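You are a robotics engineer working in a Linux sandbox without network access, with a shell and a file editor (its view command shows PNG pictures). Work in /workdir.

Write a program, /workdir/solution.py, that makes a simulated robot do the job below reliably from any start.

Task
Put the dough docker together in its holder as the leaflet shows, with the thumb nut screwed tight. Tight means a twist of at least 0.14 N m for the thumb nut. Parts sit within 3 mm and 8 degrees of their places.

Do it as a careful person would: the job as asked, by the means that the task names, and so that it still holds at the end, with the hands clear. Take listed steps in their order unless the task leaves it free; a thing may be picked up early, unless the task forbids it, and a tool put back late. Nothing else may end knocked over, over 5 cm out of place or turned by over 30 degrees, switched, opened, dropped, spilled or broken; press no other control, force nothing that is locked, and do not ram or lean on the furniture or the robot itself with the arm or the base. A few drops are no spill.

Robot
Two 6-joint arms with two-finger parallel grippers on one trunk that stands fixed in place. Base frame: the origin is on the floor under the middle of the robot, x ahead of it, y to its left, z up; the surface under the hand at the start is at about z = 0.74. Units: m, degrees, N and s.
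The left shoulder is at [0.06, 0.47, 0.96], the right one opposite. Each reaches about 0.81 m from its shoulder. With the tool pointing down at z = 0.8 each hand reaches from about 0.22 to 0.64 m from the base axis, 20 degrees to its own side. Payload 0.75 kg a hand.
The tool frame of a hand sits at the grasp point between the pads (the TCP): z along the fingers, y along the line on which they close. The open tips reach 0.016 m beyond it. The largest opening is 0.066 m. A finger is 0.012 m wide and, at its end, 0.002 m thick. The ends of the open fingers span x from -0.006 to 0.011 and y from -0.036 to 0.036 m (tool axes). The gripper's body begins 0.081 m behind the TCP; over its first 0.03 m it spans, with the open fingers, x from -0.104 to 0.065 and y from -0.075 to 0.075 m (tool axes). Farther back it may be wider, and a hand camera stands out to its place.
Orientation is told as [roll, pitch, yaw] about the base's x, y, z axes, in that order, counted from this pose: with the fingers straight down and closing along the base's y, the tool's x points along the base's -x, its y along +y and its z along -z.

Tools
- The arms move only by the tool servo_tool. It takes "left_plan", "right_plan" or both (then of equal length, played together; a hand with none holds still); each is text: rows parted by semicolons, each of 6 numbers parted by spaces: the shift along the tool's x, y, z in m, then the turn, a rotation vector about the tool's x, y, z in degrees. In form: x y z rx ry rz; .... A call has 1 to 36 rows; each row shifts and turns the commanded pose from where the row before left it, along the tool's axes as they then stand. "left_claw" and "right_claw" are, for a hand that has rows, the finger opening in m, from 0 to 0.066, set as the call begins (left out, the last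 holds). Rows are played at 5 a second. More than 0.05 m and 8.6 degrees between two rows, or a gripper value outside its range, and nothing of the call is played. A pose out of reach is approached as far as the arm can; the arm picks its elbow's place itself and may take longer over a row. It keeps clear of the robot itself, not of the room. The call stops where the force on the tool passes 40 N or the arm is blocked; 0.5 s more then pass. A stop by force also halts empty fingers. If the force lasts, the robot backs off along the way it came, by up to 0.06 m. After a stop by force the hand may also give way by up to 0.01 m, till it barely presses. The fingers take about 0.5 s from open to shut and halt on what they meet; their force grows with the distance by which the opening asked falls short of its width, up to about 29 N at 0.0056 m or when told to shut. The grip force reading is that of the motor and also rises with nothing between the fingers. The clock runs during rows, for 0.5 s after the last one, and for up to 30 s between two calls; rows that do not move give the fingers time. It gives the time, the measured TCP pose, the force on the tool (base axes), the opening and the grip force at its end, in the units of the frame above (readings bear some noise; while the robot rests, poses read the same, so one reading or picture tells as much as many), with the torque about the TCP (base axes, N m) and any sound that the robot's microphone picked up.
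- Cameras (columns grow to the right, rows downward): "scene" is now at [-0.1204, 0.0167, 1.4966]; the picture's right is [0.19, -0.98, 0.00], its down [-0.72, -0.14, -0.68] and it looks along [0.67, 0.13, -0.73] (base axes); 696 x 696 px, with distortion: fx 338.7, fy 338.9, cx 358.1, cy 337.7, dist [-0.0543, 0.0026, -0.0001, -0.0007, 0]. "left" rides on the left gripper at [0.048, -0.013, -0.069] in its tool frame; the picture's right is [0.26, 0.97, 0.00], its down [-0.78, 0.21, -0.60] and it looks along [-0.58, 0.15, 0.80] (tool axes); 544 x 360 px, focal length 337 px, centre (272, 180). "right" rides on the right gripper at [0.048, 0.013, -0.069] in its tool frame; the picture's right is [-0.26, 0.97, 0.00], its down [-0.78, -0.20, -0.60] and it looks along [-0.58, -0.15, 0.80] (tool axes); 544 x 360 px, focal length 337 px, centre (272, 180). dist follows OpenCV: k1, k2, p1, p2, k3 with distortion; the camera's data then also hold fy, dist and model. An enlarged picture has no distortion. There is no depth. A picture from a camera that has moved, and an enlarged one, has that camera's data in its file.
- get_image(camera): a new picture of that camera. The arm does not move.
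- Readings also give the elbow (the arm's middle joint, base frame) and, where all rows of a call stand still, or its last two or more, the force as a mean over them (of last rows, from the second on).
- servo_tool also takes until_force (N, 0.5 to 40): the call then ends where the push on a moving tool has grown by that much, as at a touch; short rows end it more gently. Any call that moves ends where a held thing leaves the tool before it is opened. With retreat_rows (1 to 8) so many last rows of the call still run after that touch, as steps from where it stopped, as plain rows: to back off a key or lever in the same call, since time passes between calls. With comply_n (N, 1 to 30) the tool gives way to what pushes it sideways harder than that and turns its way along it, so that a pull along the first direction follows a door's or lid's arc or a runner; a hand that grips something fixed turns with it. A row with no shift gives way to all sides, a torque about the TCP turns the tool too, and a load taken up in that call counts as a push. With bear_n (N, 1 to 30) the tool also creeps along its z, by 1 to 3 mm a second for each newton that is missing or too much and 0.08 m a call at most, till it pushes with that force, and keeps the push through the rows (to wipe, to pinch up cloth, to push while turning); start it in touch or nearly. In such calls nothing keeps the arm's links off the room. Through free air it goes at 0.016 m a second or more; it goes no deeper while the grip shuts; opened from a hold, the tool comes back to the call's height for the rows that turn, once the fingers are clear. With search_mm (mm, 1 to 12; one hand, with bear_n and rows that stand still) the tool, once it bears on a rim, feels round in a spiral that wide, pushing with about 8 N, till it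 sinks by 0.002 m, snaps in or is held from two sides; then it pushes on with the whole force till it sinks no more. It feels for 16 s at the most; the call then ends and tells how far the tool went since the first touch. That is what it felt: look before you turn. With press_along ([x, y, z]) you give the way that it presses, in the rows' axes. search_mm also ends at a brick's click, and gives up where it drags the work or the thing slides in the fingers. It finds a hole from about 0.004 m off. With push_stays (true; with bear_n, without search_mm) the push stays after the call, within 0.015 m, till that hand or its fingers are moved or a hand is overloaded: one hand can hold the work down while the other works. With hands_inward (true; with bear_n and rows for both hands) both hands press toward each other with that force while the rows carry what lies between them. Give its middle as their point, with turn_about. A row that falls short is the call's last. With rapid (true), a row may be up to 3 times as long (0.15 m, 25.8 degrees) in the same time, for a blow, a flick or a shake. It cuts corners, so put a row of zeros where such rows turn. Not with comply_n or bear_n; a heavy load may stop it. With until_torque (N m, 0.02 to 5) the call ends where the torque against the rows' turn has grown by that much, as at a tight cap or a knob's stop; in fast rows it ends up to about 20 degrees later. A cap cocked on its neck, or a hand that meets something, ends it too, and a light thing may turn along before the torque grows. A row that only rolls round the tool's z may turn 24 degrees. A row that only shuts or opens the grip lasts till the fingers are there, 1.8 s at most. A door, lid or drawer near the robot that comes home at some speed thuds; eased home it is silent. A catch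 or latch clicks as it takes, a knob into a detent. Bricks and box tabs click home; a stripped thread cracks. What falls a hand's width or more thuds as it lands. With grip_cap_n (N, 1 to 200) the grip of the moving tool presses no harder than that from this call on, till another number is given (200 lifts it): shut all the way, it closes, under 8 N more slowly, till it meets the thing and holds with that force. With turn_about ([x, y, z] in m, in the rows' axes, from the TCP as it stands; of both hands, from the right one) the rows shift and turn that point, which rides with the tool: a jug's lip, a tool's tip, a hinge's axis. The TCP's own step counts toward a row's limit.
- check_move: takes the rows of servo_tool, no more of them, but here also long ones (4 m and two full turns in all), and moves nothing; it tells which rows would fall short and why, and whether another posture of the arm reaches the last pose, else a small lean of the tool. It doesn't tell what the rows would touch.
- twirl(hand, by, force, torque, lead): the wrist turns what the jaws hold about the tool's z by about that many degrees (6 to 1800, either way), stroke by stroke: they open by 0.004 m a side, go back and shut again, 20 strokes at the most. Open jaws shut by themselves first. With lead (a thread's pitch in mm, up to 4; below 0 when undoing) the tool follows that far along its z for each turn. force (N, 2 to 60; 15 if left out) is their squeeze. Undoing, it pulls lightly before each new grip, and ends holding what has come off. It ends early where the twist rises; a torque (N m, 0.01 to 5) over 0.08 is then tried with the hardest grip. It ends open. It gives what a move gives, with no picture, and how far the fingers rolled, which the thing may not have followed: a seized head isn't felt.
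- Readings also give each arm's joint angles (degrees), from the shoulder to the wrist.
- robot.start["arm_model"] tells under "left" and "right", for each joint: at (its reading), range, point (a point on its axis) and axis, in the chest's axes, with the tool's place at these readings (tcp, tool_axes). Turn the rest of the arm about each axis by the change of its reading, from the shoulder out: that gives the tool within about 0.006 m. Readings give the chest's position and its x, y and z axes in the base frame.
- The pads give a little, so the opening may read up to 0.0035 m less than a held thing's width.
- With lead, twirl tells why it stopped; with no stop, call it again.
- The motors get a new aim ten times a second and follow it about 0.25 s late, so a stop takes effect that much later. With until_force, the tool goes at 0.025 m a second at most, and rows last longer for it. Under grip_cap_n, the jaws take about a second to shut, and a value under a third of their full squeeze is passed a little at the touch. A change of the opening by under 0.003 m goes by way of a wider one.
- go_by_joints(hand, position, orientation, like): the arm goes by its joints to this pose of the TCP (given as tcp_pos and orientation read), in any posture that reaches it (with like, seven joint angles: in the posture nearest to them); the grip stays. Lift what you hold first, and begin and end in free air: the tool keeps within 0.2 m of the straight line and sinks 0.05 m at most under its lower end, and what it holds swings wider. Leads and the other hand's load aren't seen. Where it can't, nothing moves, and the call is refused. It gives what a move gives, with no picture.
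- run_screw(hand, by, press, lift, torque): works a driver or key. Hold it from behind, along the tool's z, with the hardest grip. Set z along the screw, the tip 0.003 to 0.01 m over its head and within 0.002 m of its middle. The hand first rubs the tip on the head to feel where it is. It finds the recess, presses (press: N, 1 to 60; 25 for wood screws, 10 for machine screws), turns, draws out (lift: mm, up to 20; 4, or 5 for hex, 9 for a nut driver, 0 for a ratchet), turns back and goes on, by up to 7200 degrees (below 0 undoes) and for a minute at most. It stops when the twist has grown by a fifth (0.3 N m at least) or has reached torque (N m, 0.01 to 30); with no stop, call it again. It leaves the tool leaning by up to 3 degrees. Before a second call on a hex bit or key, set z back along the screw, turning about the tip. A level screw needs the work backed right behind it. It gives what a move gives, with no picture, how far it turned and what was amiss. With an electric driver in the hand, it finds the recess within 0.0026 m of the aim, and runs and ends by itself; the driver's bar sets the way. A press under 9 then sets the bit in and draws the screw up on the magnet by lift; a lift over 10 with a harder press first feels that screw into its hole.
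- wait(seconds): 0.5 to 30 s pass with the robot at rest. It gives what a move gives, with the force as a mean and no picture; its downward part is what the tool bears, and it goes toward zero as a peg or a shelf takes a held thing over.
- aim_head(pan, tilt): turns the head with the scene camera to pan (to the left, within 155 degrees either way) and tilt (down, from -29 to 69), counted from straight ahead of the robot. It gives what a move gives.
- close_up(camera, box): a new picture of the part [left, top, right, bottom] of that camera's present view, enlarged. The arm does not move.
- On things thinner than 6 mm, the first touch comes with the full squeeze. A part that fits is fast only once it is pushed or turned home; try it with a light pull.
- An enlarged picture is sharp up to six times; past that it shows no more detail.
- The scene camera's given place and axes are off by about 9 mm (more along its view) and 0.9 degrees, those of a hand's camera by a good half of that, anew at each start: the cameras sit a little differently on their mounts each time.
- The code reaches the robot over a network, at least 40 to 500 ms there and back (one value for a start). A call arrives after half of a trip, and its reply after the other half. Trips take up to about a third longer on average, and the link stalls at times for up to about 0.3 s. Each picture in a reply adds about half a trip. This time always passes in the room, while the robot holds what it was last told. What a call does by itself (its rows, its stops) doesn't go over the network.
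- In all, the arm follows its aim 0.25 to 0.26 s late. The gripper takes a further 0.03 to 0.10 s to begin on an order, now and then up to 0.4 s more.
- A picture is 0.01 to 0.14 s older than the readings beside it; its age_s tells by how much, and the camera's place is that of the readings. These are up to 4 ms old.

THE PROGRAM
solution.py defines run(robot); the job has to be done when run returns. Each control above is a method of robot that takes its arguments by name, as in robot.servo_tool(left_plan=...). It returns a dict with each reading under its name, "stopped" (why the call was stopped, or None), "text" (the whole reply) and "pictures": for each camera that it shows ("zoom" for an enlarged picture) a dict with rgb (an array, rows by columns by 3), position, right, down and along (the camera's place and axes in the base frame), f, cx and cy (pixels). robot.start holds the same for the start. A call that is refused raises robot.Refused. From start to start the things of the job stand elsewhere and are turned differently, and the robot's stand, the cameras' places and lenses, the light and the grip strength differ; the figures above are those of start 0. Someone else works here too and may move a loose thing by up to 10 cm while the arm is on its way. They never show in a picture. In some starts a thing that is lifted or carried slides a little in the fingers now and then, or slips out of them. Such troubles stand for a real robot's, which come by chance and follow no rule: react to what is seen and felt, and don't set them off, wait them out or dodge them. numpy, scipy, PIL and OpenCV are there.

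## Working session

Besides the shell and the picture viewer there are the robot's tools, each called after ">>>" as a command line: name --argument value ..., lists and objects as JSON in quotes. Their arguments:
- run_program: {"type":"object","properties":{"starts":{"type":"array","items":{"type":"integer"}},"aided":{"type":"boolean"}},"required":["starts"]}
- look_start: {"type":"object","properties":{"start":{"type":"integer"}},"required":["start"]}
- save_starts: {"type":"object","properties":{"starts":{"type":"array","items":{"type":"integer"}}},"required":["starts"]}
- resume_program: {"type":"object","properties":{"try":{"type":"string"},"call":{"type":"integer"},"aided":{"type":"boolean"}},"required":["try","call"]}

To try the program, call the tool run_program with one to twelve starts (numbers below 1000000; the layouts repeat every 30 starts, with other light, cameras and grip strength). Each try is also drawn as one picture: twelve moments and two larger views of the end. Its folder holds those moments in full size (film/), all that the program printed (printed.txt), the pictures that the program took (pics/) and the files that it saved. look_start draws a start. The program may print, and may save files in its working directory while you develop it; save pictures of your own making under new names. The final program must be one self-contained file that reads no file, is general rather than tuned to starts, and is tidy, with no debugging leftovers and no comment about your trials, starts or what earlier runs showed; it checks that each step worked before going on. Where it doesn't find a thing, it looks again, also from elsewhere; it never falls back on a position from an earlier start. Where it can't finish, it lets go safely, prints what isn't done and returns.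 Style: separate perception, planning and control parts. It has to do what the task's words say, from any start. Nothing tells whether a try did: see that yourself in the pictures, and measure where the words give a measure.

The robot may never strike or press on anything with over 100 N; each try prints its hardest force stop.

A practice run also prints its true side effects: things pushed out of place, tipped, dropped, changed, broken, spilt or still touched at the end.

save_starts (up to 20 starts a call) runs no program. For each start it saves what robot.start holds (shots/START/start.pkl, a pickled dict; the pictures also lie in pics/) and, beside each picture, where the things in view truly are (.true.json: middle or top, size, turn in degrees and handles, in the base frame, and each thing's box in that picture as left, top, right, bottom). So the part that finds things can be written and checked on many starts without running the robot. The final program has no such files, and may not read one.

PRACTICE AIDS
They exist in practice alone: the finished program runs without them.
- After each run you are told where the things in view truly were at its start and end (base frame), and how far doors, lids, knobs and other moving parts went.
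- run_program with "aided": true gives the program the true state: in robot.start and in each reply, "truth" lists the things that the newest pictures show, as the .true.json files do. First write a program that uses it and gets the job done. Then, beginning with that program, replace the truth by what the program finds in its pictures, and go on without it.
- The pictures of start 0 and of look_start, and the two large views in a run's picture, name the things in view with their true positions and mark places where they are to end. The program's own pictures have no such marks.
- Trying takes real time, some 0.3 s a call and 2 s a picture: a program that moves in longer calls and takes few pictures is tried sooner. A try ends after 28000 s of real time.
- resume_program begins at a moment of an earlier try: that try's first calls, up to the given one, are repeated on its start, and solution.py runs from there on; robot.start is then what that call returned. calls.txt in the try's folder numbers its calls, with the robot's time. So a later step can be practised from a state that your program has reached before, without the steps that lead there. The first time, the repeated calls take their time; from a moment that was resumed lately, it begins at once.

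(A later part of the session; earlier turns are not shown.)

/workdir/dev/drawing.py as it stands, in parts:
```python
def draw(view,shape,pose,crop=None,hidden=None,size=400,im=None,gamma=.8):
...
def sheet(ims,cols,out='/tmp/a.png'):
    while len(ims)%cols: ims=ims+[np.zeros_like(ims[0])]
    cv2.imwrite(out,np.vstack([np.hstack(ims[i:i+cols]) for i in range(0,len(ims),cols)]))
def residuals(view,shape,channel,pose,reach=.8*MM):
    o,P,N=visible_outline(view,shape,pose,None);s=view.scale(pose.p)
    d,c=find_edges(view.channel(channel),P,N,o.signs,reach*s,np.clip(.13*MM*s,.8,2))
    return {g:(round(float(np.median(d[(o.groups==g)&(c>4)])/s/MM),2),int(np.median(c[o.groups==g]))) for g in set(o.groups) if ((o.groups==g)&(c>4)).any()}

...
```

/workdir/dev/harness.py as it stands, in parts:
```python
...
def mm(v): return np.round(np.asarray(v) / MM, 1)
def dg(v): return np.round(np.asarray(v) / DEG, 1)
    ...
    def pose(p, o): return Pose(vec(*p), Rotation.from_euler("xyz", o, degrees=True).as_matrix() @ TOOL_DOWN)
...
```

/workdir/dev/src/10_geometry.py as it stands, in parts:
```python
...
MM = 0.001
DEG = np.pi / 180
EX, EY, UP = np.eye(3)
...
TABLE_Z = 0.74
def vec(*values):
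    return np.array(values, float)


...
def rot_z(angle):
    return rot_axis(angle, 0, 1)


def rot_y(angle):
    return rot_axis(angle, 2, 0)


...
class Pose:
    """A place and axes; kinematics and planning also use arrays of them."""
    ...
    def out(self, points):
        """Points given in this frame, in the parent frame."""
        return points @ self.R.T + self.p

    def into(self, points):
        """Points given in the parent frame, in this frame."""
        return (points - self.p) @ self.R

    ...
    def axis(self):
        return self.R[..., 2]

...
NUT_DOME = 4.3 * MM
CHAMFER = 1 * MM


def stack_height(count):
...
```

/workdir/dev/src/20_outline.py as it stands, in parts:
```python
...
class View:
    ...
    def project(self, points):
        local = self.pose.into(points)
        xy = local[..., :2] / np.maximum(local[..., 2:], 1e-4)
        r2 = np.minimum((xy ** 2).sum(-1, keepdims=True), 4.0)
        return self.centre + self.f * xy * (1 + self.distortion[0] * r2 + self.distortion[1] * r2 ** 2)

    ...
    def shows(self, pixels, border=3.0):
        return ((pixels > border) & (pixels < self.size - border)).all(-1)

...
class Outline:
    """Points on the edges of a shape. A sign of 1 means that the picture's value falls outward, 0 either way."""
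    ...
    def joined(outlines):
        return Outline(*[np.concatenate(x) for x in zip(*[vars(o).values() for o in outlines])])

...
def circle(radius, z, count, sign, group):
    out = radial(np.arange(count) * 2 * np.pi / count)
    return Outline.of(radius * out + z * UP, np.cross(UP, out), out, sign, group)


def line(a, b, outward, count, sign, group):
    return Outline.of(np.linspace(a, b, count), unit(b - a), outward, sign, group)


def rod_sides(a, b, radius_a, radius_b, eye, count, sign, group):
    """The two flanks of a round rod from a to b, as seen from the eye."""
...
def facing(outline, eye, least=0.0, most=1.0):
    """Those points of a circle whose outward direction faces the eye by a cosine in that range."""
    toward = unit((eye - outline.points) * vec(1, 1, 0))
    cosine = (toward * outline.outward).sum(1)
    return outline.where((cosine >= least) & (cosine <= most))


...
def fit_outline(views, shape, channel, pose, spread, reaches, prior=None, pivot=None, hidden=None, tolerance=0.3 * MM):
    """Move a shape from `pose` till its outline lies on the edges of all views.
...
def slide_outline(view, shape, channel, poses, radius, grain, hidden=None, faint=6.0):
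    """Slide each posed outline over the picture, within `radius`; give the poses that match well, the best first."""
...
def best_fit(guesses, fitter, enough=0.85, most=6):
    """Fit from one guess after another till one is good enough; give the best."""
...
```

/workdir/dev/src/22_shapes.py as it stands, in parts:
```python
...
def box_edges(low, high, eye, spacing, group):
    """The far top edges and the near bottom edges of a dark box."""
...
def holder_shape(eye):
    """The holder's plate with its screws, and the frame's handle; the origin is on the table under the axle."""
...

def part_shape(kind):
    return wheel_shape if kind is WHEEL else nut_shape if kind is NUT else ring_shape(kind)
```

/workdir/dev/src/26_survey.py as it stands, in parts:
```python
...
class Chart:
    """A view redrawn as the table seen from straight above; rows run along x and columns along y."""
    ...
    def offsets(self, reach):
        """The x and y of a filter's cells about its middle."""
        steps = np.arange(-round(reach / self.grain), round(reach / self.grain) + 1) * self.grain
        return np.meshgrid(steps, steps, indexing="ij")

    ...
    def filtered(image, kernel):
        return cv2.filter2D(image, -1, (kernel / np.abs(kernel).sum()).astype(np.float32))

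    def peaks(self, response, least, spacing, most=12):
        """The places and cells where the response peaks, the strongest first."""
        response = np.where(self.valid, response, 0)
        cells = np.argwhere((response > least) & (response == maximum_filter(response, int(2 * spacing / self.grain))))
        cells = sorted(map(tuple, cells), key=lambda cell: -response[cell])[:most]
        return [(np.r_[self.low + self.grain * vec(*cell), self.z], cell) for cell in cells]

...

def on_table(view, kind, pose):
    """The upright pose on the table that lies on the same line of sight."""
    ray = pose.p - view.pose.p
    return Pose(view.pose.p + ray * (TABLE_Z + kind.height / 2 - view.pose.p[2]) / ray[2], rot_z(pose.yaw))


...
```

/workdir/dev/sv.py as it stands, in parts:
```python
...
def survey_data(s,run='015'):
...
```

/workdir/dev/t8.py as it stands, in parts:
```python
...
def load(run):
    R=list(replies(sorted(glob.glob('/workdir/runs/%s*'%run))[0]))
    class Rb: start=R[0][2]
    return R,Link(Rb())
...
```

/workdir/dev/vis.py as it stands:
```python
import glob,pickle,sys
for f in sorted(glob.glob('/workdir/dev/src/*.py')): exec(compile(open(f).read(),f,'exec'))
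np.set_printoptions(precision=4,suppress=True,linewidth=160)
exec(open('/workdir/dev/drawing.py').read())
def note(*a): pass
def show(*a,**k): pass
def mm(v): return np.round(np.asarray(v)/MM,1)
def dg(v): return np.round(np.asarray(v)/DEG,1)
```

View /tmp/a.png

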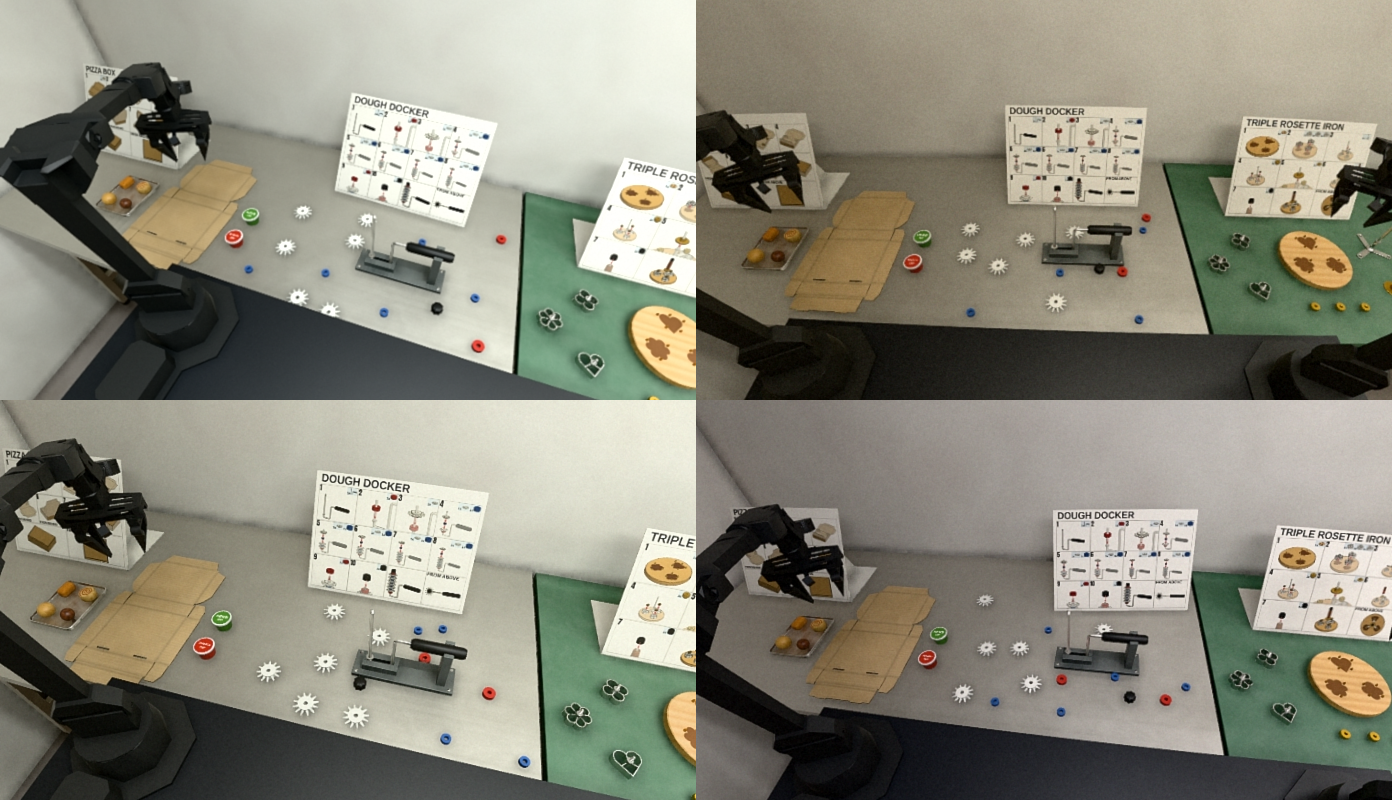

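```bash
cd /workdir; cat > /tmp/v1.py <<'E'
exec(open('/workdir/dev/sv.py').read())
for s in (0,3,6):
    R,l=load('015_start%d'%s)
    for n,(name,a,r) in enumerate(R):
        if 'scene' in r['pictures']: p=r['pictures']['scene'];print(s,n,name,np.round(p['position'],4),np.round(p['along'],3),r.get('head pan, tilt'))
import json
for s in range(20):
    T=json.load(open(glob.glob('/workdir/shots/%d/pics/*scene*.true.json'%s)[0])) if glob.glob('/workdir/shots/%d/pics/*scene*.true.json'%s) else None
    if T is None: print(s,glob.glob('/workdir/shots/%d/*'%s));break
    T=T if isinstance(T,list) else T['things']
    print(s,[(t['name'][-7:],t['centre'],t['yaw'],t['size']) for t in T if 'docker' in t['name']])
E
python3 /tmp/v1.py
```

```text
0 0 start [-0.1204  0.0167  1.4966] [ 0.667  0.129 -0.734] [10.9, 47.2]
0 8 get_image [-0.1218  0.      1.4923] [ 0.643 -0.    -0.766] None
0 10 get_image [-0.1263  0.0275  1.4923] [ 0.609  0.207 -0.766] None
3 0 start [-0.1232  0.0158  1.4923] [ 0.632  0.118 -0.766] [10.6, 50.0]
3 8 get_image [-0.1217 -0.      1.4923] [ 0.643  0.    -0.766] None
3 10 get_image [-0.1218  0.0032  1.4923] [ 0.643  0.023 -0.766] None
6 0 start [-0.1392  0.0136  1.4749] [ 0.447  0.089 -0.89 ] [11.3, 62.9]
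6 8 get_image [-0.1218  0.0001  1.4923] [ 0.642  0.001 -0.766] None
6 10 get_image [-0.1241  0.0199  1.4923] [ 0.624  0.15  -0.766] None
0 [('r frame', [0.4, 0.074, 0.842], -90.0, [0.208, 0.026, 0.181])]
1 [('r frame', [0.4, -0.026, 0.842], -90.0, [0.208, 0.026, 0.181])]
2 [('r frame', [0.45, 0.074, 0.842], -90.0, [0.208, 0.026, 0.181])]
3 [('r frame', [0.45, -0.076, 0.842], -90.0, [0.208, 0.026, 0.181])]
4 [('r frame', [0.5, -0.126, 0.842], -90.0, [0.208, 0.026, 0.181])]
5 [('r frame', [0.4, -0.126, 0.842], -90.0, [0.208, 0.026, 0.181])]
6 [('r frame', [0.4, 0.024, 0.842], -90.0, [0.208, 0.026, 0.181]), ('leaflet', [0.712, 0.135, 0.873], -90.0, [0.42, 0.193, 0.265])]
7 [('r frame', [0.45, -0.076, 0.842], -90.0, [0.208, 0.026, 0.181])]
8 [('r frame', [0.4, -0.126, 0.842], -90.0, [0.208, 0.026, 0.181])]
9 [('r frame', [0.45, -0.026, 0.842], -90.0, [0.208, 0.026, 0.181])]
10 [('r frame', [0.4, 0.024, 0.842], -90.0, [0.208, 0.026, 0.181])]
11 [('r frame', [0.4, -0.226, 0.842], -90.0, [0.208, 0.026, 0.181])]
12 [('r frame', [0.45, -0.076, 0.842], -90.0, [0.208, 0.026, 0.181])]
13 [('r frame', [0.45, -0.076, 0.842], -90.0, [0.208, 0.026, 0.181])]
14 [('r frame', [0.5, 0.174, 0.842], -90.0, [0.208, 0.026, 0.181])]
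15 [('r frame', [0.5, -0.026, 0.842], -90.0, [0.208, 0.026, 0.181])]
16 [('r frame', [0.45, -0.076, 0.842], -90.0, [0.208, 0.026, 0.181])]
17 [('r frame', [0.45, -0.076, 0.842], -90.0, [0.208, 0.026, 0.181])]
18 [('r frame', [0.4, -0.026, 0.842], -90.0, [0.208, 0.026, 0.181]), ('leaflet', [0.702, 0.04, 0.873], -97.0, [0.42, 0.193, 0.265])]
19 [('r frame', [0.45, 0.024, 0.842], -90.0, [0.208, 0.026, 0.181])]
```

```bash
cd /workdir; cat dev/t6.py; echo ------; cat dev/t7.py
```

```text
exec(open('/workdir/dev/vis.py').read())
import json,time
for s in range(20):
    S=pickle.load(open(f'shots/{s}/start.pkl','rb'))
    T=json.load(open(f'shots/{s}/pics/000_scene.true.json'))['things'];F=[t for t in T if t['name']=='docker frame'][0]['centre']
    H=Pose(vec(F[0],F[1]+.096,.74),rot_z(-90*DEG));P={h:Planner(h,Kinematics(S['arm_model'][h],vec(*S['chest position']))) for h in HANDS}
    parts=[(k,Pose(vec(*t['centre']),rot_z(t['yaw']*DEG))) for t in T for k in KINDS if k.name==t['name']]
    fixed=[leaflet_solid(Pose(H.p+[.205,0,0]))]+[Solid.post(H.p+[dx,.385,0],.026,.035) for dx in(-.045,.05)]
    t0=time.time();line=[]
    for k,p in parts:
        sol=holder_solids(H,0 if k is not NUT else 13)+fixed+[Solid.post(q.p*[1,1,0]+[0,0,.74],j.radius,j.height) for j,q in parts if q is not p]
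        direct=[];anyg=[]
        for h in HANDS:
            for g in P[h].grasps(k,p,sol,Planner.TILTS):
                anyg.append((g.cost,h[0],round(g.tilt/DEG)))
                if -1e-6<=g.tilt<=36*DEG:
                    c=P[h].threading(k,g.tilt,H,Planner.HEADINGS,.06)[1]
                    if np.isfinite(c): direct.append((g.cost+c+((g.tilt/DEG-20)/15)**2,h[0],round(g.tilt/DEG)))
        n={BUSH:'B',SPACER:'S',WHEEL:'W',NUT:'N'}[k]
        line.append(n+('%.1f%s%d'%min(direct) if direct else '(relay %.1f%s%d)'%min(anyg) if anyg else '[NONE %s]'%mm(H.into(p.p))[:2]))
    print(s,H.p[:2],' '.join(line),round(time.time()-t0,1))
------
exec(open('/workdir/dev/vis.py').read())
import json,time
Planner.LOW=vec(-110,-60,12,-172,12,-172)*DEG;Planner.HIGH=vec(110,80.5,160,172,124,172)*DEG
rng=np.random.default_rng(0)
hard=[(2,132,73),(2,61,62),(3,57,81),(4,71,98),(6,122,49),(9,94,117),(13,109,58),(13,-19,65),(14,124,84),(15,141,121),(15,38,63),(17,-230,268),(17,113,70),(19,-3,51)]
for s,u,v in hard:
    S=pickle.load(open(f'shots/{s}/start.pkl','rb'))
    T=json.load(open(f'shots/{s}/pics/000_scene.true.json'))['things'];F=[t for t in T if t['name']=='docker frame'][0]['centre']
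    H=Pose(vec(F[0],F[1]+.096,.74),rot_z(-90*DEG));P={h:Planner(h,Kinematics(S['arm_model'][h],vec(*S['chest position']))) for h in HANDS}
    parts=[(k,Pose(vec(*t['centre']),rot_z(t['yaw']*DEG))) for t in T for k in KINDS if k.name==t['name']]
    k,p=min(parts,key=lambda x:norm(H.into(x[1].p)[:2]-vec(u,v)*MM))
    sol=holder_solids(H,0)+[leaflet_solid(Pose(H.p+[.205,0,0]))]
    out=[]
    for mode in('level','roll15','roll30','tip'):
        best=(-1,)
        for h in HANDS:
            n=6000;hd=rng.uniform(-np.pi,np.pi,n);ti=rng.uniform(-60,60,n)*DEG;ro=rng.uniform(-1,1,n)*{'level':0,'roll15':15,'roll30':30,'tip':60}[mode]*DEG
            R=rot_z(hd)@rot_axis(ro,1,2)@rot_y(ti)@TOOL_DOWN
            if mode=='tip':
                op=.066;side=rng.choice([-1,1],n);tip=FINGER_END+side[:,None]*EY*.034;at=Pose(p.p+k.height/2*UP-(R@tip[...,None])[...,0],R)
            else: op=grasp_opening(k);at=Pose(p.p-R@FINGER_END,R)
            q=P[h].kinematics.inverse(at);ok=np.flatnonzero(np.isfinite(P[h].strain(q)))[:1500]
            if not len(ok): continue
            c=P[h].clearance(q[ok],hand_spheres(op)[[i for i in range(len(hand_spheres(op))) if i>=FINGER_SPHERES or hand_spheres(op)[i,2]<0 or 1]],sol,True);i=ok[c.argmax()]
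            best=max(best,(round(c.max()/MM),h[0],round(hd[i]/DEG),round(ti[i]/DEG),round(ro[i]/DEG),round(q[i,2]/DEG)),key=lambda x:x[0] if len(x)>1 else -999)
        out.append('%s %s'%(mode,best))
    print(s,k.name,p.p[:2],(u,v),' | '.join(out),flush=True)
```

```bash
cd /workdir; time python3 dev/t6.py; time python3 dev/t7.py
```

```text
0 [0.4  0.17] B(relay 0.0r30) W2.0l25 S0.1l20 W0.1l20 S0.1l20 W0.2l20 S7.9l35 W0.1l20 S0.3l25 W0.2l20 S0.3l25 W0.4l25 B3.7l30 N(relay 0.1l-25) 1.5
1 [0.4  0.07] B0.6r30 W0.2l15 W0.3l20 S1.4r35 W(relay 5.7l-45) S1.7r30 W0.1l20 S0.6r30 W0.1l20 S0.6r30 W0.1l20 B0.6r30 N6.7r35 1.1
2 [0.45 0.17] B(relay 0.0r30) W0.1l20 S[NONE [132.  73.]] W0.1l20 S0.3l15 W0.1l20 S0.7l25 W0.2l20 S0.1l20 W0.1l20 S(relay 0.2r35) W0.1l20 B(relay 1.1r-40) N[NONE [61. 62.]] 1.3
3 [0.45 0.02] B0.4r25 W0.1l20 S0.1l20 W0.1l20 S0.1l20 W0.1l20 S0.3r25 W0.1l20 S0.3r25 W[NONE [57. 81.]] S0.4r25 W0.1l20 B1.0r30 N1.9r30 1.4
4 [ 0.5  -0.03] B[NONE [71. 98.]] W1.3l35 S0.3r25 W1.3l35 S(relay 3.1r-40) W1.5l35 S0.3r25 W0.3r25 S1.5l35 W1.3l35 W1.3l35 B0.3r25 N0.3r25 0.9
5 [ 0.4  -0.03] B3.1r30 W(relay 0.3r-35) S0.2l20 W0.6l30 S0.2r20 W0.2l20 S0.0r20 W0.2l20 S0.0r20 W0.6r10 S0.1r20 W0.7l30 B0.2l20 N1.4r10 1.4
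6 [0.4  0.12] B2.0r35 W0.5l20 S0.4l25 W0.1l20 W0.1l20 S2.0r35 W0.3l20 S2.0r35 W0.1l20 S2.0r35 W0.1l20 B[NONE [122.  49.]] N(relay 2.7l-45) 1.0
7 [0.45 0.02] B0.6r25 W0.1l20 S0.2l25 W0.1l20 S0.4r25 W0.1l20 S4.1r25 W0.1l20 S0.3r25 W0.1l20 S0.6r30 W5.4r20 B0.4r25 N0.4r25 1.3
8 [ 0.4  -0.03] B0.1r20 W0.4r20 S2.9r35 W0.2l20 W0.5r15 S0.2r25 W0.2l20 S2.1l30 W0.2l20 S0.0r20 W0.2l20 B0.2r25 N0.0r20 1.3
9 [0.45 0.07] B0.1l20 W0.1l20 S0.1l20 W0.1l20 S0.1l20 W0.1l20 S0.1l20 W[NONE [ 94. 117.]] S2.7l30 W0.1l20 S1.3r35 W0.1l20 B1.3r35 N1.4r35 1.7
10 [0.4  0.12] B2.0r35 W0.1l20 S3.0l35 W0.6l30 S0.1l20 W3.0l15 S0.1l20 W0.1l20 S2.1r35 W0.1l20 S2.7l5 W0.1l20 B2.0r35 N3.3l35 1.6
11 [ 0.4  -0.13] B1.1r30 W0.1r20 S0.1r20 W0.8r30 S0.1r20 W0.7r20 S0.8r25 W1.2r30 S0.6r20 W0.1r20 S0.1r20 W0.6r15 B0.3r20 N0.1r20 2.0
12 [0.45 0.02] B0.6r25 W0.3r25 S0.1l20 W0.1l20 S0.1l20 W3.9l35 S0.1l20 W0.1l20 W0.1l20 S0.1l20 W1.6l30 B0.5r30 N0.4r25 1.8
13 [0.45 0.02] B1.7r35 W0.2l20 S0.1l20 W0.1l20 S[NONE [109.  58.]] W0.1l20 S0.3r25 W0.1l20 S0.5l25 W[NONE [-19.  65.]] S0.3r25 W0.1l20 B0.6r25 N0.4r25 1.7
14 [0.5  0.27] B0.1l20 W0.1l20 S0.1l20 W[NONE [124.  84.]] S0.1l20 W0.1l20 S0.2l25 W0.1l20 S(relay 3.0r-45) W0.1l20 S0.1l20 W0.1l20 B(relay 1.3r-40) N0.0l20 1.7
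15 [0.5  0.07] B0.1l20 W0.1l20 S(relay 0.0r30) W0.1l20 S(relay 0.0r15) W[NONE [141. 121.]] S(relay 0.0r30) W0.1l20 S0.1l20 W3.2l30 S0.1l20 W0.1l20 B[NONE [38. 63.]] N(relay 0.0r5) 2.0
16 [0.45 0.02] B0.4r25 W0.1l20 S0.3r25 W0.1l20 S5.1r30 W0.1l20 S0.4l25 W0.1l20 S0.3r25 W0.1l20 S0.1l20 W0.1l20 B1.3r30 N0.4r25 1.4
17 [0.45 0.02] B0.4r25 W0.1l20 S0.1l20 W0.1l20 S0.1l20 W0.1l20 S3.6r35 W[NONE [-230.  268.]] S0.3r25 W[NONE [113.  70.]] S0.3r25 W0.1l20 B0.4r25 N0.4r25 1.8
18 [0.4  0.07] B0.6r30 W0.1l20 W0.6l30 S0.1l20 W0.1l20 S0.6r30 W0.1l20 S0.2l20 W0.6l25 W0.1l20 B(relay 0.5r-40) N(relay 0.2l-35) 1.4
19 [0.45 0.12] B[NONE [-3. 51.]] W0.0l20 S0.1l20 W0.0l20 S0.1l20 W0.0l20 S(relay 0.0r5) W0.6l30 S(relay 1.5r-45) W0.0l20 S0.0l20 W0.0l20 B0.1l20 N(relay 0.0r15) 1.6
2 wheel spacer [0.523 0.038] (132, 73) level (2, 'l', -105, -49, 0, 34) | roll15 (2, 'l', -97, -48, -8, 34) | roll30 (2, 'l', -121, -47, 21, 39) | tip (10, 'l', -84, -47, -2, 44)
2 thumb nut [0.512 0.109] (61, 62) level (5, 'l', 53, 35, 0, 26) | roll15 (11, 'l', 21, 21, -14, 31) | roll30 (13, 'l', -37, 2, -26, 25) | tip (23, 'l', 104, 26, 23, 30)
3 pin wheel [ 0.531 -0.037] (57, 81) level (-4, 'r', 103, -38, 0, 28) | roll15 (-5, 'r', 47, -16, 15, 25) | roll30 (2, 'r', 41, -15, 20, 27) | tip (12, 'r', 101, -44, -11, 32)
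4 end bush [ 0.598 -0.101] (71, 98) level (-5, 'r', 84, -30, 0, 27) | roll15 (0, 'r', 38, -20, 13, 29) | roll30 (1, 'r', 15, -11, 23, 24) | tip (11, 'r', -37, 25, 48, 32)
6 end bush [ 0.449 -0.002] (122, 49) level (-7, 'l', -119, -47, 0, 35) | roll15 (-4, 'l', -104, -49, -14, 41) | roll30 (-4, 'r', 149, -33, -17, 27) | tip (8, 'l', -95, -44, -11, 38)
9 pin wheel [ 0.567 -0.024] (94, 117) level (9, 'l', -73, -45, 0, 31) | roll15 (7, 'l', -64, -46, -10, 33) | roll30 (11, 'l', -34, -34, -28, 33) | tip (25, 'r', 40, -25, 13, 26)
13 wheel spacer [ 0.508 -0.089] (109, 58) level (0, 'r', 116, -51, 0, 37) | roll15 (2, 'r', 149, -28, -13, 27) | roll30 (2, 'r', 124, -46, -6, 34) | tip (7, 'r', -34, 31, 24, 26)
13 pin wheel [0.515 0.039] (-19, 65) level (-6, 'l', 72, 26, 0, 24) | roll15 (8, 'l', -7, -4, -12, 26) | roll30 (24, 'l', 178, -7, 25, 25) | tip (24, 'l', -111, -45, 14, 30)
14 pin wheel [0.584 0.146] (124, 84) level (6, 'l', -99, -47, 0, 35) | roll15 (7, 'l', -94, -46, -5, 34) | roll30 (5, 'l', 51, 34, -27, 40) | tip (15, 'l', -87, -47, 4, 41)
15 pin wheel [ 0.621 -0.071] (141, 121) level (1, 'r', 74, -42, 0, 30) | roll15 (3, 'r', 70, -44, 4, 31) | roll30 (7, 'r', -56, 13, 28, 26) | tip (21, 'r', -79, 41, 35, 32)
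15 end bush [0.563 0.032] (38, 63) level (-7, 'l', -90, -44, 0, 32) | roll15 (-3, 'l', 78, 40, -10, 30) | roll30 (-4, 'l', 72, 41, -18, 34) | tip (6, 'l', 169, 10, 58, 39)
17 pin wheel [0.718 0.25 ] (-230, 268) level (-15, 'l', -56, -54, 0, 39) | roll15 (-9, 'l', -68, -51, 15, 36) | roll30 (2, 'l', -90, -27, 29, 33) | tip (6, 'l', -13, -34, -26, 37)
17 pin wheel [ 0.52  -0.093] (113, 70) level (-1, 'r', 114, -47, 0, 35) | roll15 (0, 'r', 135, -34, -14, 36) | roll30 (2, 'r', 139, -38, -21, 36) | tip (14, 'r', 89, -37, 12, 30)
19 end bush [0.501 0.123] (-3, 51) level (-2, 'l', 30, 19, 0, 25) | roll15 (4, 'l', -15, 8, -14, 39) | roll30 (10, 'l', -4, 20, -27, 30) | tip (12, 'l', 63, 23, 20, 30)
real	0m30.507s
user	0m29.009s
sys	0m1.399s

real	0m8.578s
user	0m10.443s
sys	0m0.311s
```

```bash
cd /workdir; python3 - <<'E'
import re
p='dev/src/22_shapes.py';s=open(p).read()
s=s.replace('''def part_shape(kind):''','''def leaflet_shape(eye):
    """The sheet's edges; the origin lies in the middle of its foot, with x pointing away from the robot."""
    side, rise = LEAFLET_WIDTH / 2 * EY, LEAFLET_HEIGHT * rot_y(LEAFLET_LEAN)[:, 2]
    foot = 3 * MM * UP
    return Outline.joined([line(foot - 0.95 * side, foot + 0.95 * side, -rise, 40, 1, "foot"),
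                           line(foot + rise - 0.95 * side, foot + rise + 0.95 * side, rise, 40, 1, "top")] +
                          [line(foot + s + 0.05 * rise, foot + s + 0.95 * rise, s, 30, 1, "sides") for s in (side, -side)])


def part_shape(kind):''')
open(p,'w').write(s)
p='dev/src/10_geometry.py';s=open(p).read()
s=s.replace('''CHAMFER = 1 * MM
''','''CHAMFER = 1 * MM
LEAFLET_WIDTH, LEAFLET_HEIGHT, LEAFLET_LEAN = 0.42, 0.297, 30 * DEG
''')
open(p,'w').write(s)
p='dev/src/26_survey.py';s=open(p).read()
s=s.replace('''def on_table(''','''def holder_guesses(view):
    """Poses at which the holder's dark plate may lie, the likeliest first."""
    chart = Chart(view, 3 * MM, 8 * MM)
    dark = -np.log(chart.rgb.max(-1) + 25)
    x, y = chart.offsets(0.15)
    found = []
    for yaw in np.arange(0, 180, 10) * DEG:
        u, v = x * np.cos(yaw) + y * np.sin(yaw), y * np.cos(yaw) - x * np.sin(yaw)
        inside = [chart.filtered(dark, (np.abs(u - k * 0.075) < 0.036) & (np.abs(v) < 0.03)) for k in (-1, 0, 1)]
        around = [chart.filtered(dark, (np.abs(s * u - 0.135) < 0.012) & (np.abs(v) < 0.03)) for s in (1, -1)]
        around += [chart.filtered(dark, (np.abs(s * v - 0.052) < 0.01) & (np.abs(u) < 0.11)) for s in (1, -1)]
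        response = np.min(inside, 0) - np.sort(around, 0)[2]
        found += [(response[cell], place, yaw) for place, cell in chart.peaks(response, 0.15, 0.05, 3)]
    return [Pose(vec(*place[:2], TABLE_Z), rot_z(yaw + half)) @ Pose(-79.5 * MM * EX)
            for _, place, yaw in sorted(found, key=lambda item: -item[0])[:4] for half in (0, np.pi)]


def fit_holder(view, guesses, doubt, tilt_doubt):
    def fitter(pose):
        return fit_outline([view], holder_shape, "shade", pose, [doubt] * 3 + [tilt_doubt, tilt_doubt, 0.1],
                           vec(8, 5, 3, 2, 1.5) * MM, hidden=behind_fingers, tolerance=0.8 * MM)
    return best_fit(slide_outline(view, holder_shape, "shade", guesses, doubt, 1.5 * MM, behind_fingers), fitter)


def fit_leaflet(view, holder):
    """The leaflet stands behind the holder and faces the robot."""
    def fitter(pose):
        return fit_outline([view], leaflet_shape, "grey", pose, (0.05, 0.05, 0.005, 0.01, 0.03, 0.1),
                           vec(15, 10, 6, 4) * MM, tolerance=2 * MM)
    guesses = [Pose(holder.p + ahead * EX, rot_z(yaw * DEG)) for ahead in (0.2, 0.27) for yaw in range(-15, 16, 5)]
    return best_fit(slide_outline(view, leaflet_shape, "grey", guesses, 0.12, 4 * MM, faint=4), fitter)


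def on_table(''')
open(p,'w').write(s)
E
cat > dev/t14.py <<'E'
exec(open('/workdir/dev/sv.py').read())
import time
ims=[]
for s in range(10):
    d=survey_data(s);w=d['wholes'][0];t=time.time();G=holder_guesses(w);t1=time.time()
    f=fit_holder(w,G,.012,.015);t2=time.time()
    print(s,len(G),mm(f.pose.p-d['holder'].p),dg(f.pose.yaw),dg(f.pose.axis[:2]),round(f.support,2),{k:round(v,2) for k,v in f.groups.items()},round(t1-t,1),round(t2-t1,1))
    w=d['wholes'][1];l=fit_leaflet(w,f.pose);print('   leaflet',mm(l.pose.p-f.pose.p),dg(l.pose.yaw),dg(l.pose.axis[:2]),round(l.support,2),{k:round(v,2) for k,v in l.groups.items()})
    ims.append(draw(w,leaflet_shape,l.pose,size=300))
    v=max(d['tiles'],key=lambda v:v.shows(v.project(f.pose.out(holder_shape(f.pose.into(v.pose.p)).points))).mean())
    g=fit_holder(v,[f.pose],.008,.015);print('   tile',mm(g.pose.p-d['holder'].p),dg(g.pose.yaw),dg(g.pose.axis[:2]),round(g.support,2),residuals(v,holder_shape,'shade',g.pose,2*MM))
    ims.append(draw(v,holder_shape,g.pose,size=300))
    v=d['hand'][0];h=fit_holder(v,[Pose(g.pose.p+k*UP,g.pose.R@rot_z(a*DEG)) for k in(-.015,0,.015) for a in(-5,0,5)],.05,.06);print('   hand',mm(h.pose.p-d['holder'].p),dg(h.pose.yaw),dg(h.pose.axis[:2]),round(h.support,2),residuals(v,holder_shape,'shade',h.pose,2*MM))
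    ims.append(draw(v,holder_shape,h.pose,size=300))
sheet(ims,6)
E
python3 dev/t14.py
```

```text
0 8 [-8.8 -1.7 10.4] -90.6 [-0.5 -0.1] 0.84 {'screws': 0.75, 'plate': 0.97, 'handle': 0.5} 1.7 0.1
   leaflet [215.8 -13.5   5.6] -4.4 [1.1 0.3] 1.0 {'foot': 1.0, 'top': 1.0, 'sides': 1.0}
   tile [-9.8 -4.2 11.1] -90.6 [-0.5  0. ] 0.72 {'screws': (-0.9, 27), 'plate': (0.03, 28), 'handle': (-1.06, 67)}
   hand [-0.8 -2.1 -0.4] -87.9 [0.6 1.2] 0.68 {'screws': (0.26, 10), 'plate': (-0.06, 50), 'handle': (0.22, 17)}
1 8 [-14.7 -23.3 -12.8] -90.1 [ 0.6 -0.1] 0.87 {'screws': 0.81, 'plate': 0.98, 'handle': 0.53} 1.7 0.1
   leaflet [207.   48.7   1.9] 0.6 [3.3 0.5] 0.93 {'foot': 1.0, 'top': 1.0, 'sides': 0.83}
   tile [-14.7 -24.9  -7.8] -90.3 [0.5 0.1] 0.79 {'screws': (-0.26, 24), 'plate': (0.02, 39), 'handle': (-0.45, 89)}
   hand [ 5.  10.4 -1. ] -91.1 [-0.9 -3.7] 0.7 {'screws': (-0.52, 3), 'plate': (0.04, 40), 'handle': (-0.69, 52)}
2 8 [-12.3   3.1  11.1] -90.5 [ 0.2 -0. ] 0.83 {'screws': 0.62, 'plate': 0.97, 'handle': 0.59} 1.3 0.1
   leaflet [218.2 -16.5   1.3] 0.4 [1.7 0.5] 1.0 {'foot': 1.0, 'top': 1.0, 'sides': 1.0}
   tile [-15.7  -0.4  11.8] -90.9 [0.2 0.7] 0.71 {'screws': (-0.87, 31), 'plate': (0.08, 38), 'handle': (-0.36, 72)}
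   hand [-1.2  2.2  0.3] -89.1 [-0. -0.] 0.68 {'screws': (0.42, 22), 'plate': (-0.06, 45), 'handle': (-0.14, 38)}
3 8 [-2.9  2.6  0.6] -90.0 [ 0.  -0.1] 0.79 {'screws': 0.54, 'plate': 0.95, 'handle': 0.5} 1.3 0.1
   leaflet [196.2 -51.3   3.1] 0.8 [ 1.7 -0.3] 1.0 {'foot': 1.0, 'top': 1.0, 'sides': 1.0}
   tile [-4.5  3.   3.3] -89.6 [-0.1 -0.5] 0.71 {'screws': (-0.66, 14), 'plate': (0.09, 35), 'handle': (-0.22, 71)}
   hand [-2.3 -7.8 -8.6] -91.8 [-1.4  1.6] 0.75 {'screws': (-0.13, 20), 'plate': (-0.04, 37), 'handle': (0.15, 15)}
4 8 [4.4 9.3 8.4] -91.1 [-0.4  0.3] 0.78 {'screws': 0.42, 'plate': 0.94, 'handle': 0.66} 1.3 0.1
   leaflet [210.4 -42.6  11.4] 1.1 [ 1.5 -0.5] 0.94 {'foot': 1.0, 'top': 1.0, 'sides': 0.87}
   tile [ 1.4  9.1 13.6] -90.5 [-0.7 -0.3] 0.63 {'screws': (-0.89, 10), 'plate': (0.15, 41), 'handle': (-0.19, 72)}
   hand [ 3.5 -0.3  1. ] -87.9 [-1.7 -0.3] 0.67 {'screws': (-0.04, 29), 'plate': (-0.02, 33), 'handle': (0.14, 23)}
5 8 [-7.8 -0.2  2.1] -89.6 [-0.3 -0.2] 0.82 {'screws': 0.46, 'plate': 0.98, 'handle': 0.75} 1.3 0.1
   leaflet [188.9  15.    1.5] 3.3 [ 2.  -0.2] 1.0 {'foot': 1.0, 'top': 1.0, 'sides': 1.0}
   tile [-8.2 -0.3  3.1] -89.2 [-0.1 -0.8] 0.7 {'screws': (-0.87, 31), 'plate': (0.09, 46), 'handle': (-0.8, 78)}
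   hand [ 1.5 11.8 -5.3] -89.6 [-0.4  0. ] 0.65 {'screws': (0.51, 7), 'plate': (-0.03, 46), 'handle': (0.06, 21)}
6 8 [-4.9 -1.3 22.9] -91.0 [-0.5  0.1] 0.73 {'screws': 0.38, 'plate': 0.91, 'handle': 0.56} 1.4 0.1
   leaflet [208.6  11.4   7. ] -1.4 [1.4 0.2] 0.98 {'foot': 1.0, 'top': 1.0, 'sides': 0.95}
   tile [-10.8  -3.8  29.4] -91.1 [-0.2  0.2] 0.7 {'screws': (-0.62, 25), 'plate': (0.03, 35), 'handle': (-0.28, 67)}
   hand [ 1.9  7.  -0.2] -88.4 [-0.6 -2.6] 0.69 {'screws': (0.32, 3), 'plate': (-0.0, 48), 'handle': (-0.54, 72)}
7 8 [14.3  7.5 27.9] -89.8 [-1.3  0.3] 0.87 {'screws': 0.62, 'plate': 0.97, 'handle': 0.88} 1.4 0.0
   leaflet [205.5  -4.   10.4] 4.8 [ 1.2 -0.1] 0.97 {'foot': 1.0, 'top': 1.0, 'sides': 0.93}
   tile [11.6  8.2 31.2] -89.0 [-1.7 -0.5] 0.69 {'screws': (-0.8, 20), 'plate': (0.14, 39), 'handle': (0.23, 75)}
   hand [ -5.7 -23.7   6.5] -88.5 [0.4 4.5] 0.75 {'screws': (-0.44, 17), 'plate': (-0.05, 38), 'handle': (0.15, 13)}
8 8 [-2.8 13.  -0.9] -89.4 [ 0.3 -0.3] 0.86 {'screws': 0.6, 'plate': 0.98, 'handle': 0.81} 1.6 0.0
   leaflet [168.9  54.6   3.1] 0.0 [1.3 0.2] 1.0 {'foot': 1.0, 'top': 1.0, 'sides': 1.0}
   tile [-4.7 13.   3.4] -88.9 [-0.  -0.9] 0.72 {'screws': (-0.77, 15), 'plate': (0.11, 46), 'handle': (-0.7, 81)}
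   hand [ 4.8  1.2 -5.5] -88.4 [-1.2  1.7] 0.63 {'screws': (-0.14, 7), 'plate': (-0.02, 46), 'handle': (0.04, 16)}
9 8 [-24.3 -25.7   2.5] -89.7 [0.3 0.2] 0.81 {'screws': 0.6, 'plate': 0.97, 'handle': 0.5} 1.5 0.1
   leaflet [ 240.9 -145.3  -13.3] 7.8 [-0.5  0.4] 0.82 {'foot': 0.68, 'top': 1.0, 'sides': 0.8}
   tile [-23.4 -27.7   6.7] -89.5 [0.3 0.2] 0.66 {'screws': (-0.65, 24), 'plate': (0.07, 38), 'handle': (-0.69, 82)}
   hand [ 5.1 -6.8  4.5] -90.3 [-0.9  0.6] 0.65 {'screws': (0.35, 17), 'plate': (-0.03, 33), 'handle': (-0.83, 85)}
```

View /tmp/a.png

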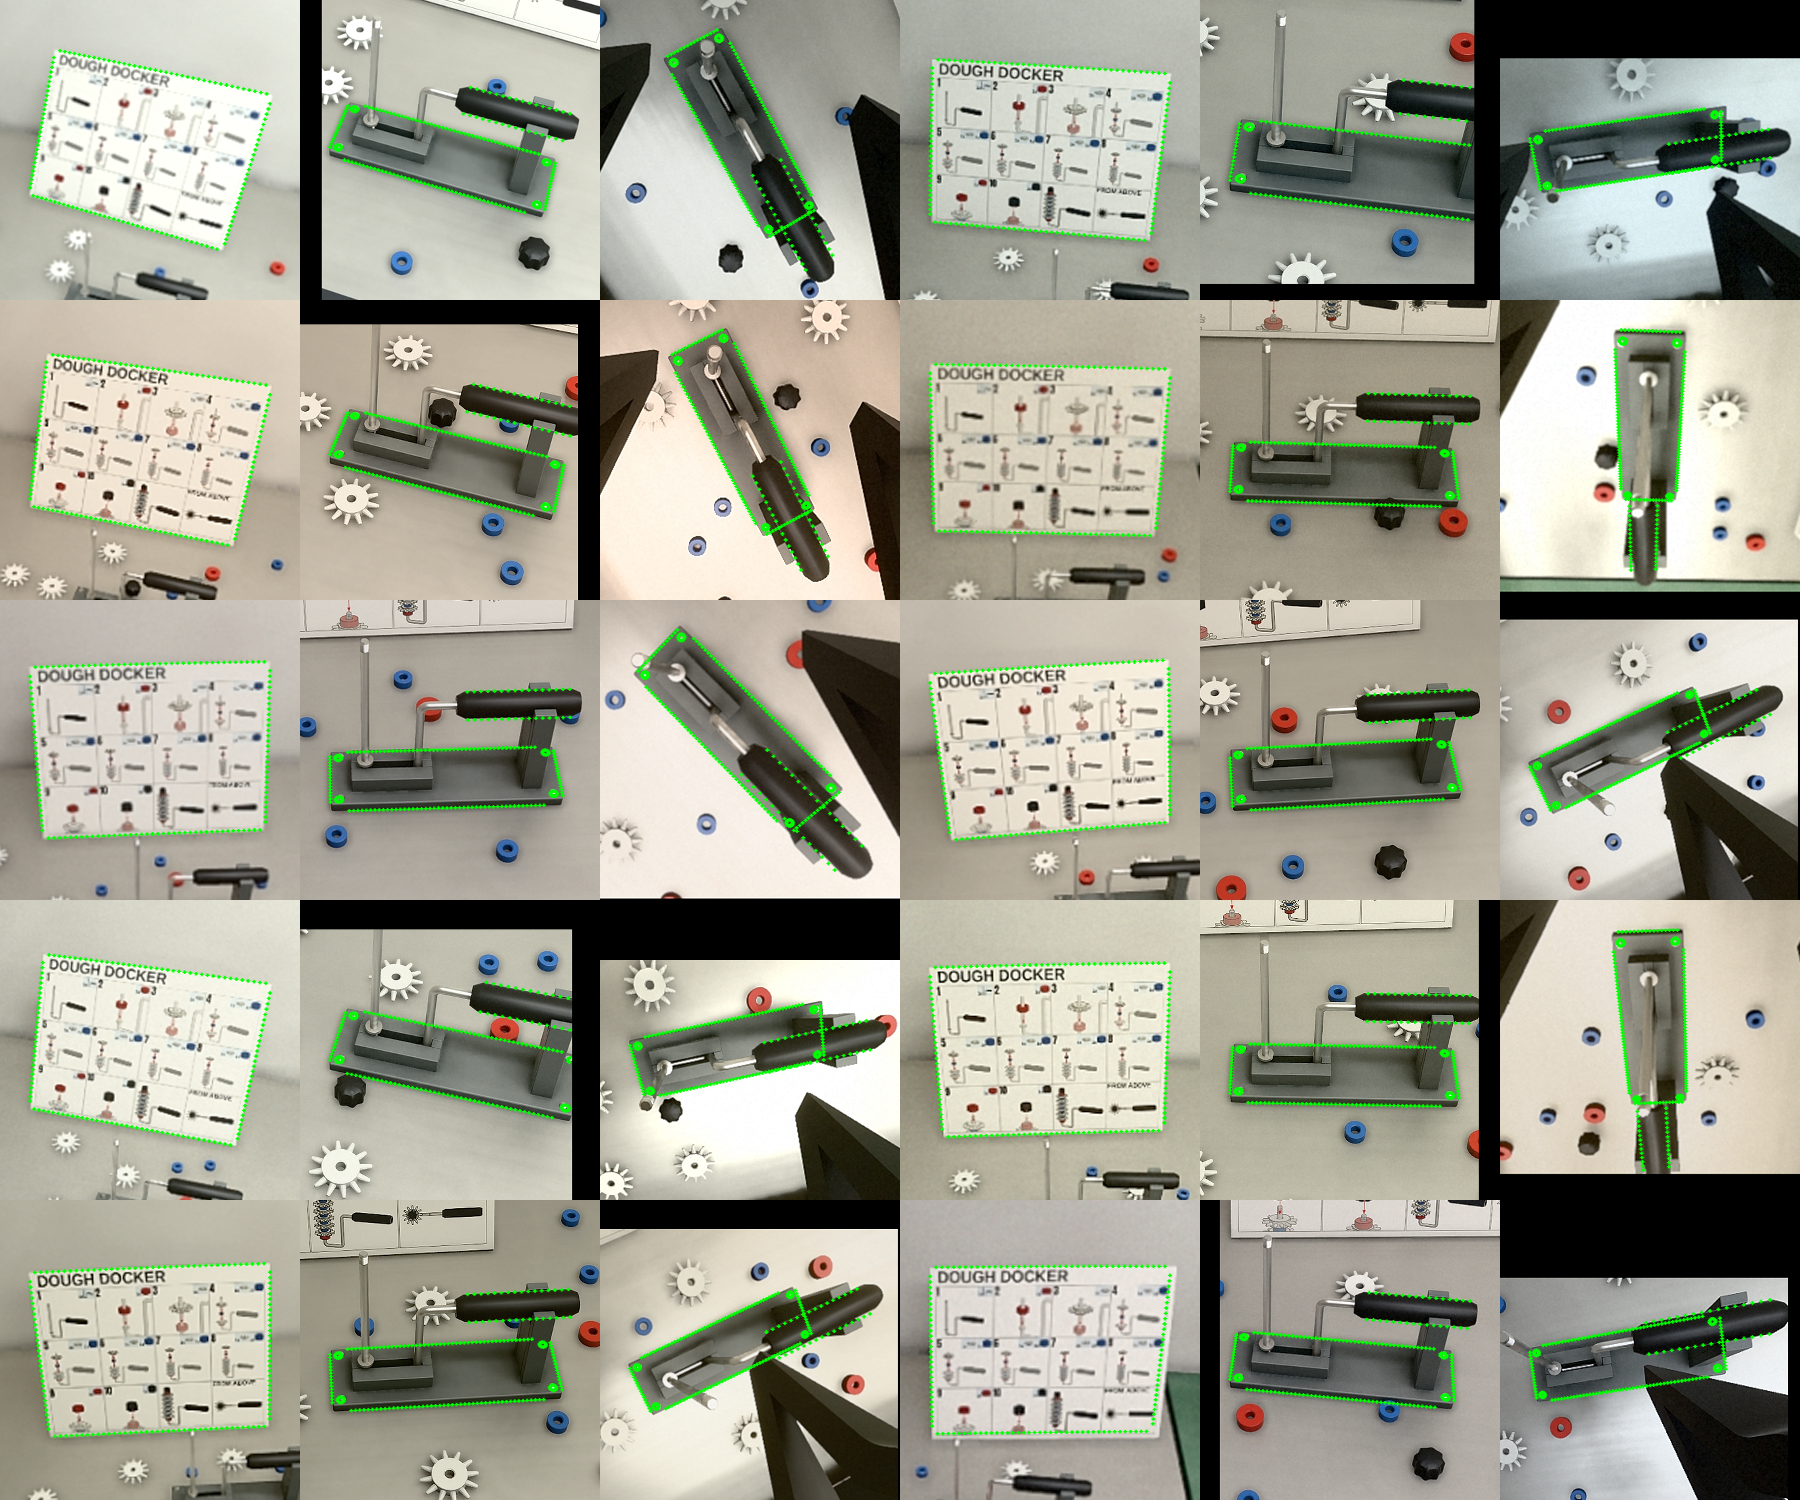

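```bash
cd /workdir; cat > /tmp/v2.py <<'E'
exec(open('/workdir/dev/sv.py').read())
items=[]
for s in range(10):
    d=survey_data(s);w=d['wholes'][0];f=fit_holder(w,[d['holder']],.04,.015)
    v=max(d['tiles'],key=lambda v:v.shows(v.project(f.pose.out(holder_shape(f.pose.into(v.pose.p)).points))).mean())
    items.append((v,fit_holder(v,[f.pose],.008,.015).pose,.015))
    v=d['hand'][0];items.append((v,fit_holder(v,[Pose(d['holder'].p+k*UP,d['holder'].R@rot_z(a*DEG)) for k in(-.015,0,.015) for a in(-5,0,5)],.05,.06).pose,.06))
P=dict(hz=108,hr=13,hz2=108,u0=-26.5,u1=185.5,v=27,sz=8.5,sr=3.3,pu0=-35,pu1=194,pv=35,pz=8)
def make(P):
    def shape(eye):
        edges=[box_edges(vec(P['pu0'],-P['pv'],.5)*MM,vec(P['pu1'],P['pv'],P['pz'])*MM,eye,5*MM,"plate"),rod_sides(vec(95,0,P['hz'])*MM,vec(152,0,P['hz'])*MM,P['hr']*MM,P['hr']*MM,eye,16,-1,"handle")]
        for u,v in itertools.product((P['u0'],P['u1']),(-P['v'],P['v'])):
            screw=circle(P['sr']*MM,P['sz']*MM,12,1,"screws");screw.points=screw.points+vec(u,v,0)*MM;edges.append(screw)
        return Outline.joined(edges)
    return shape
def score(P):
    sh=make(P);F=[fit_outline([v],sh,'shade',p,[.01]*3+[t,t,.1],vec(4,2,1.5)*MM,hidden=behind_fingers,tolerance=.5*MM) for v,p,t in items]
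    return np.mean([f.support for f in F]),{g:round(np.mean([f.groups.get(g,0) for f in F]),2) for g in('plate','handle','screws')}
best=score(P);print(best)
for step in(2,1,.5,.5):
    for k in P:
        if k=='hz2': continue
        for sg in(1,-1):
            while True:
                Q={**P,k:P[k]+sg*step};r=score(Q)
                if r[0]>best[0]+1e-3: P,best=Q,r
                else: break
    print(P,best,flush=True)
E
time python3 /tmp/v2.py
```

```text
(np.float64(0.6619968264931237), {'plate': np.float64(0.84), 'handle': np.float64(0.51), 'screws': np.float64(0.28)})
{'hz': 112, 'hr': 13, 'hz2': 108, 'u0': -24.5, 'u1': 187.5, 'v': 27, 'sz': 12.5, 'sr': 3.3, 'pu0': -35, 'pu1': 196, 'pv': 35, 'pz': 10} (np.float64(0.8103523731186488), {'plate': np.float64(0.89), 'handle': np.float64(0.66), 'screws': np.float64(0.71)})
{'hz': 111, 'hr': 13, 'hz2': 108, 'u0': -24.5, 'u1': 187.5, 'v': 27, 'sz': 12.5, 'sr': 3.3, 'pu0': -35, 'pu1': 196, 'pv': 35, 'pz': 10} (np.float64(0.8214002784418385), {'plate': np.float64(0.89), 'handle': np.float64(0.73), 'screws': np.float64(0.72)})
{'hz': 111, 'hr': 12.5, 'hz2': 108, 'u0': -24.5, 'u1': 187.5, 'v': 27, 'sz': 12.5, 'sr': 3.3, 'pu0': -35, 'pu1': 196, 'pv': 35, 'pz': 10} (np.float64(0.8423876691881975), {'plate': np.float64(0.88), 'handle': np.float64(0.87), 'screws': np.float64(0.72)})
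{'hz': 111, 'hr': 12.5, 'hz2': 108, 'u0': -24.5, 'u1': 187.5, 'v': 27, 'sz': 12.5, 'sr': 3.3, 'pu0': -35, 'pu1': 196, 'pv': 35, 'pz': 10} (np.float64(0.8423876691881975), {'plate': np.float64(0.88), 'handle': np.float64(0.87), 'screws': np.float64(0.72)})
real	0m33.214s
user	0m33.700s
sys	0m1.513s
```

```bash
cd /workdir; python3 - <<'E'
s=open('/tmp/v2.py').read()
s=s.replace("P=dict(hz=108,hr=13,hz2=108,u0=-26.5,u1=185.5,v=27,sz=8.5,sr=3.3,pu0=-35,pu1=194,pv=35,pz=8)","P=dict(au=0,cr=8,cz=39,hz=111,hr=12.5,u0=-24.5,u1=187.5,v=27,sz=12.5,sr=3.3,pu0=-33,pu1=196,pv=35,pz=10)")
s=s.replace("        return Outline.joined(edges)","""        c=facing(circle(P['cr']*MM,P['cz']*MM,24,1,'collar'),eye,-.6);c.points=c.points+P['au']*MM*EX
        edges+=[c,rod_sides(vec(P['au'],0,120)*MM,vec(P['au'],0,180)*MM,.004,.004,eye,12,0,'axle')]
        return Outline.joined(edges)""").replace("('plate','handle','screws')","('plate','handle','screws','collar','axle')")
open('/tmp/v2.py','w').write(s)
E
time python3 /tmp/v2.py
```

```text
(np.float64(0.746741631874148), {'plate': np.float64(0.78), 'handle': np.float64(0.87), 'screws': np.float64(0.68), 'collar': np.float64(0.56), 'axle': np.float64(0.66)})
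{'au': 0, 'cr': 8, 'cz': 37, 'hz': 111, 'hr': 12.5, 'u0': -24.5, 'u1': 187.5, 'v': 27, 'sz': 12.5, 'sr': 3.3, 'pu0': -35, 'pu1': 196, 'pv': 35, 'pz': 10} (np.float64(0.8236899040634389), {'plate': np.float64(0.88), 'handle': np.float64(0.88), 'screws': np.float64(0.7), 'collar': np.float64(0.86), 'axle': np.float64(0.66)})
{'au': 0, 'cr': 8, 'cz': 37, 'hz': 111, 'hr': 12.5, 'u0': -24.5, 'u1': 187.5, 'v': 27, 'sz': 12.5, 'sr': 3.3, 'pu0': -35, 'pu1': 196, 'pv': 35, 'pz': 10} (np.float64(0.8236899040634389), {'plate': np.float64(0.88), 'handle': np.float64(0.88), 'screws': np.float64(0.7), 'collar': np.float64(0.86), 'axle': np.float64(0.66)})
{'au': 0, 'cr': 8, 'cz': 37, 'hz': 111, 'hr': 12.5, 'u0': -24.5, 'u1': 187.5, 'v': 27, 'sz': 12.5, 'sr': 3.3, 'pu0': -35, 'pu1': 196, 'pv': 35, 'pz': 10} (np.float64(0.8236899040634389), {'plate': np.float64(0.88), 'handle': np.float64(0.88), 'screws': np.float64(0.7), 'collar': np.float64(0.86), 'axle': np.float64(0.66)})
{'au': 0, 'cr': 8, 'cz': 37, 'hz': 111, 'hr': 12.5, 'u0': -24.5, 'u1': 187.5, 'v': 27, 'sz': 12.5, 'sr': 3.3, 'pu0': -35, 'pu1': 196, 'pv': 35, 'pz': 10} (np.float64(0.8236899040634389), {'plate': np.float64(0.88), 'handle': np.float64(0.88), 'screws': np.float64(0.7), 'collar': np.float64(0.86), 'axle': np.float64(0.66)})
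real	0m48.047s
user	0m48.262s
sys	0m1.537s
```

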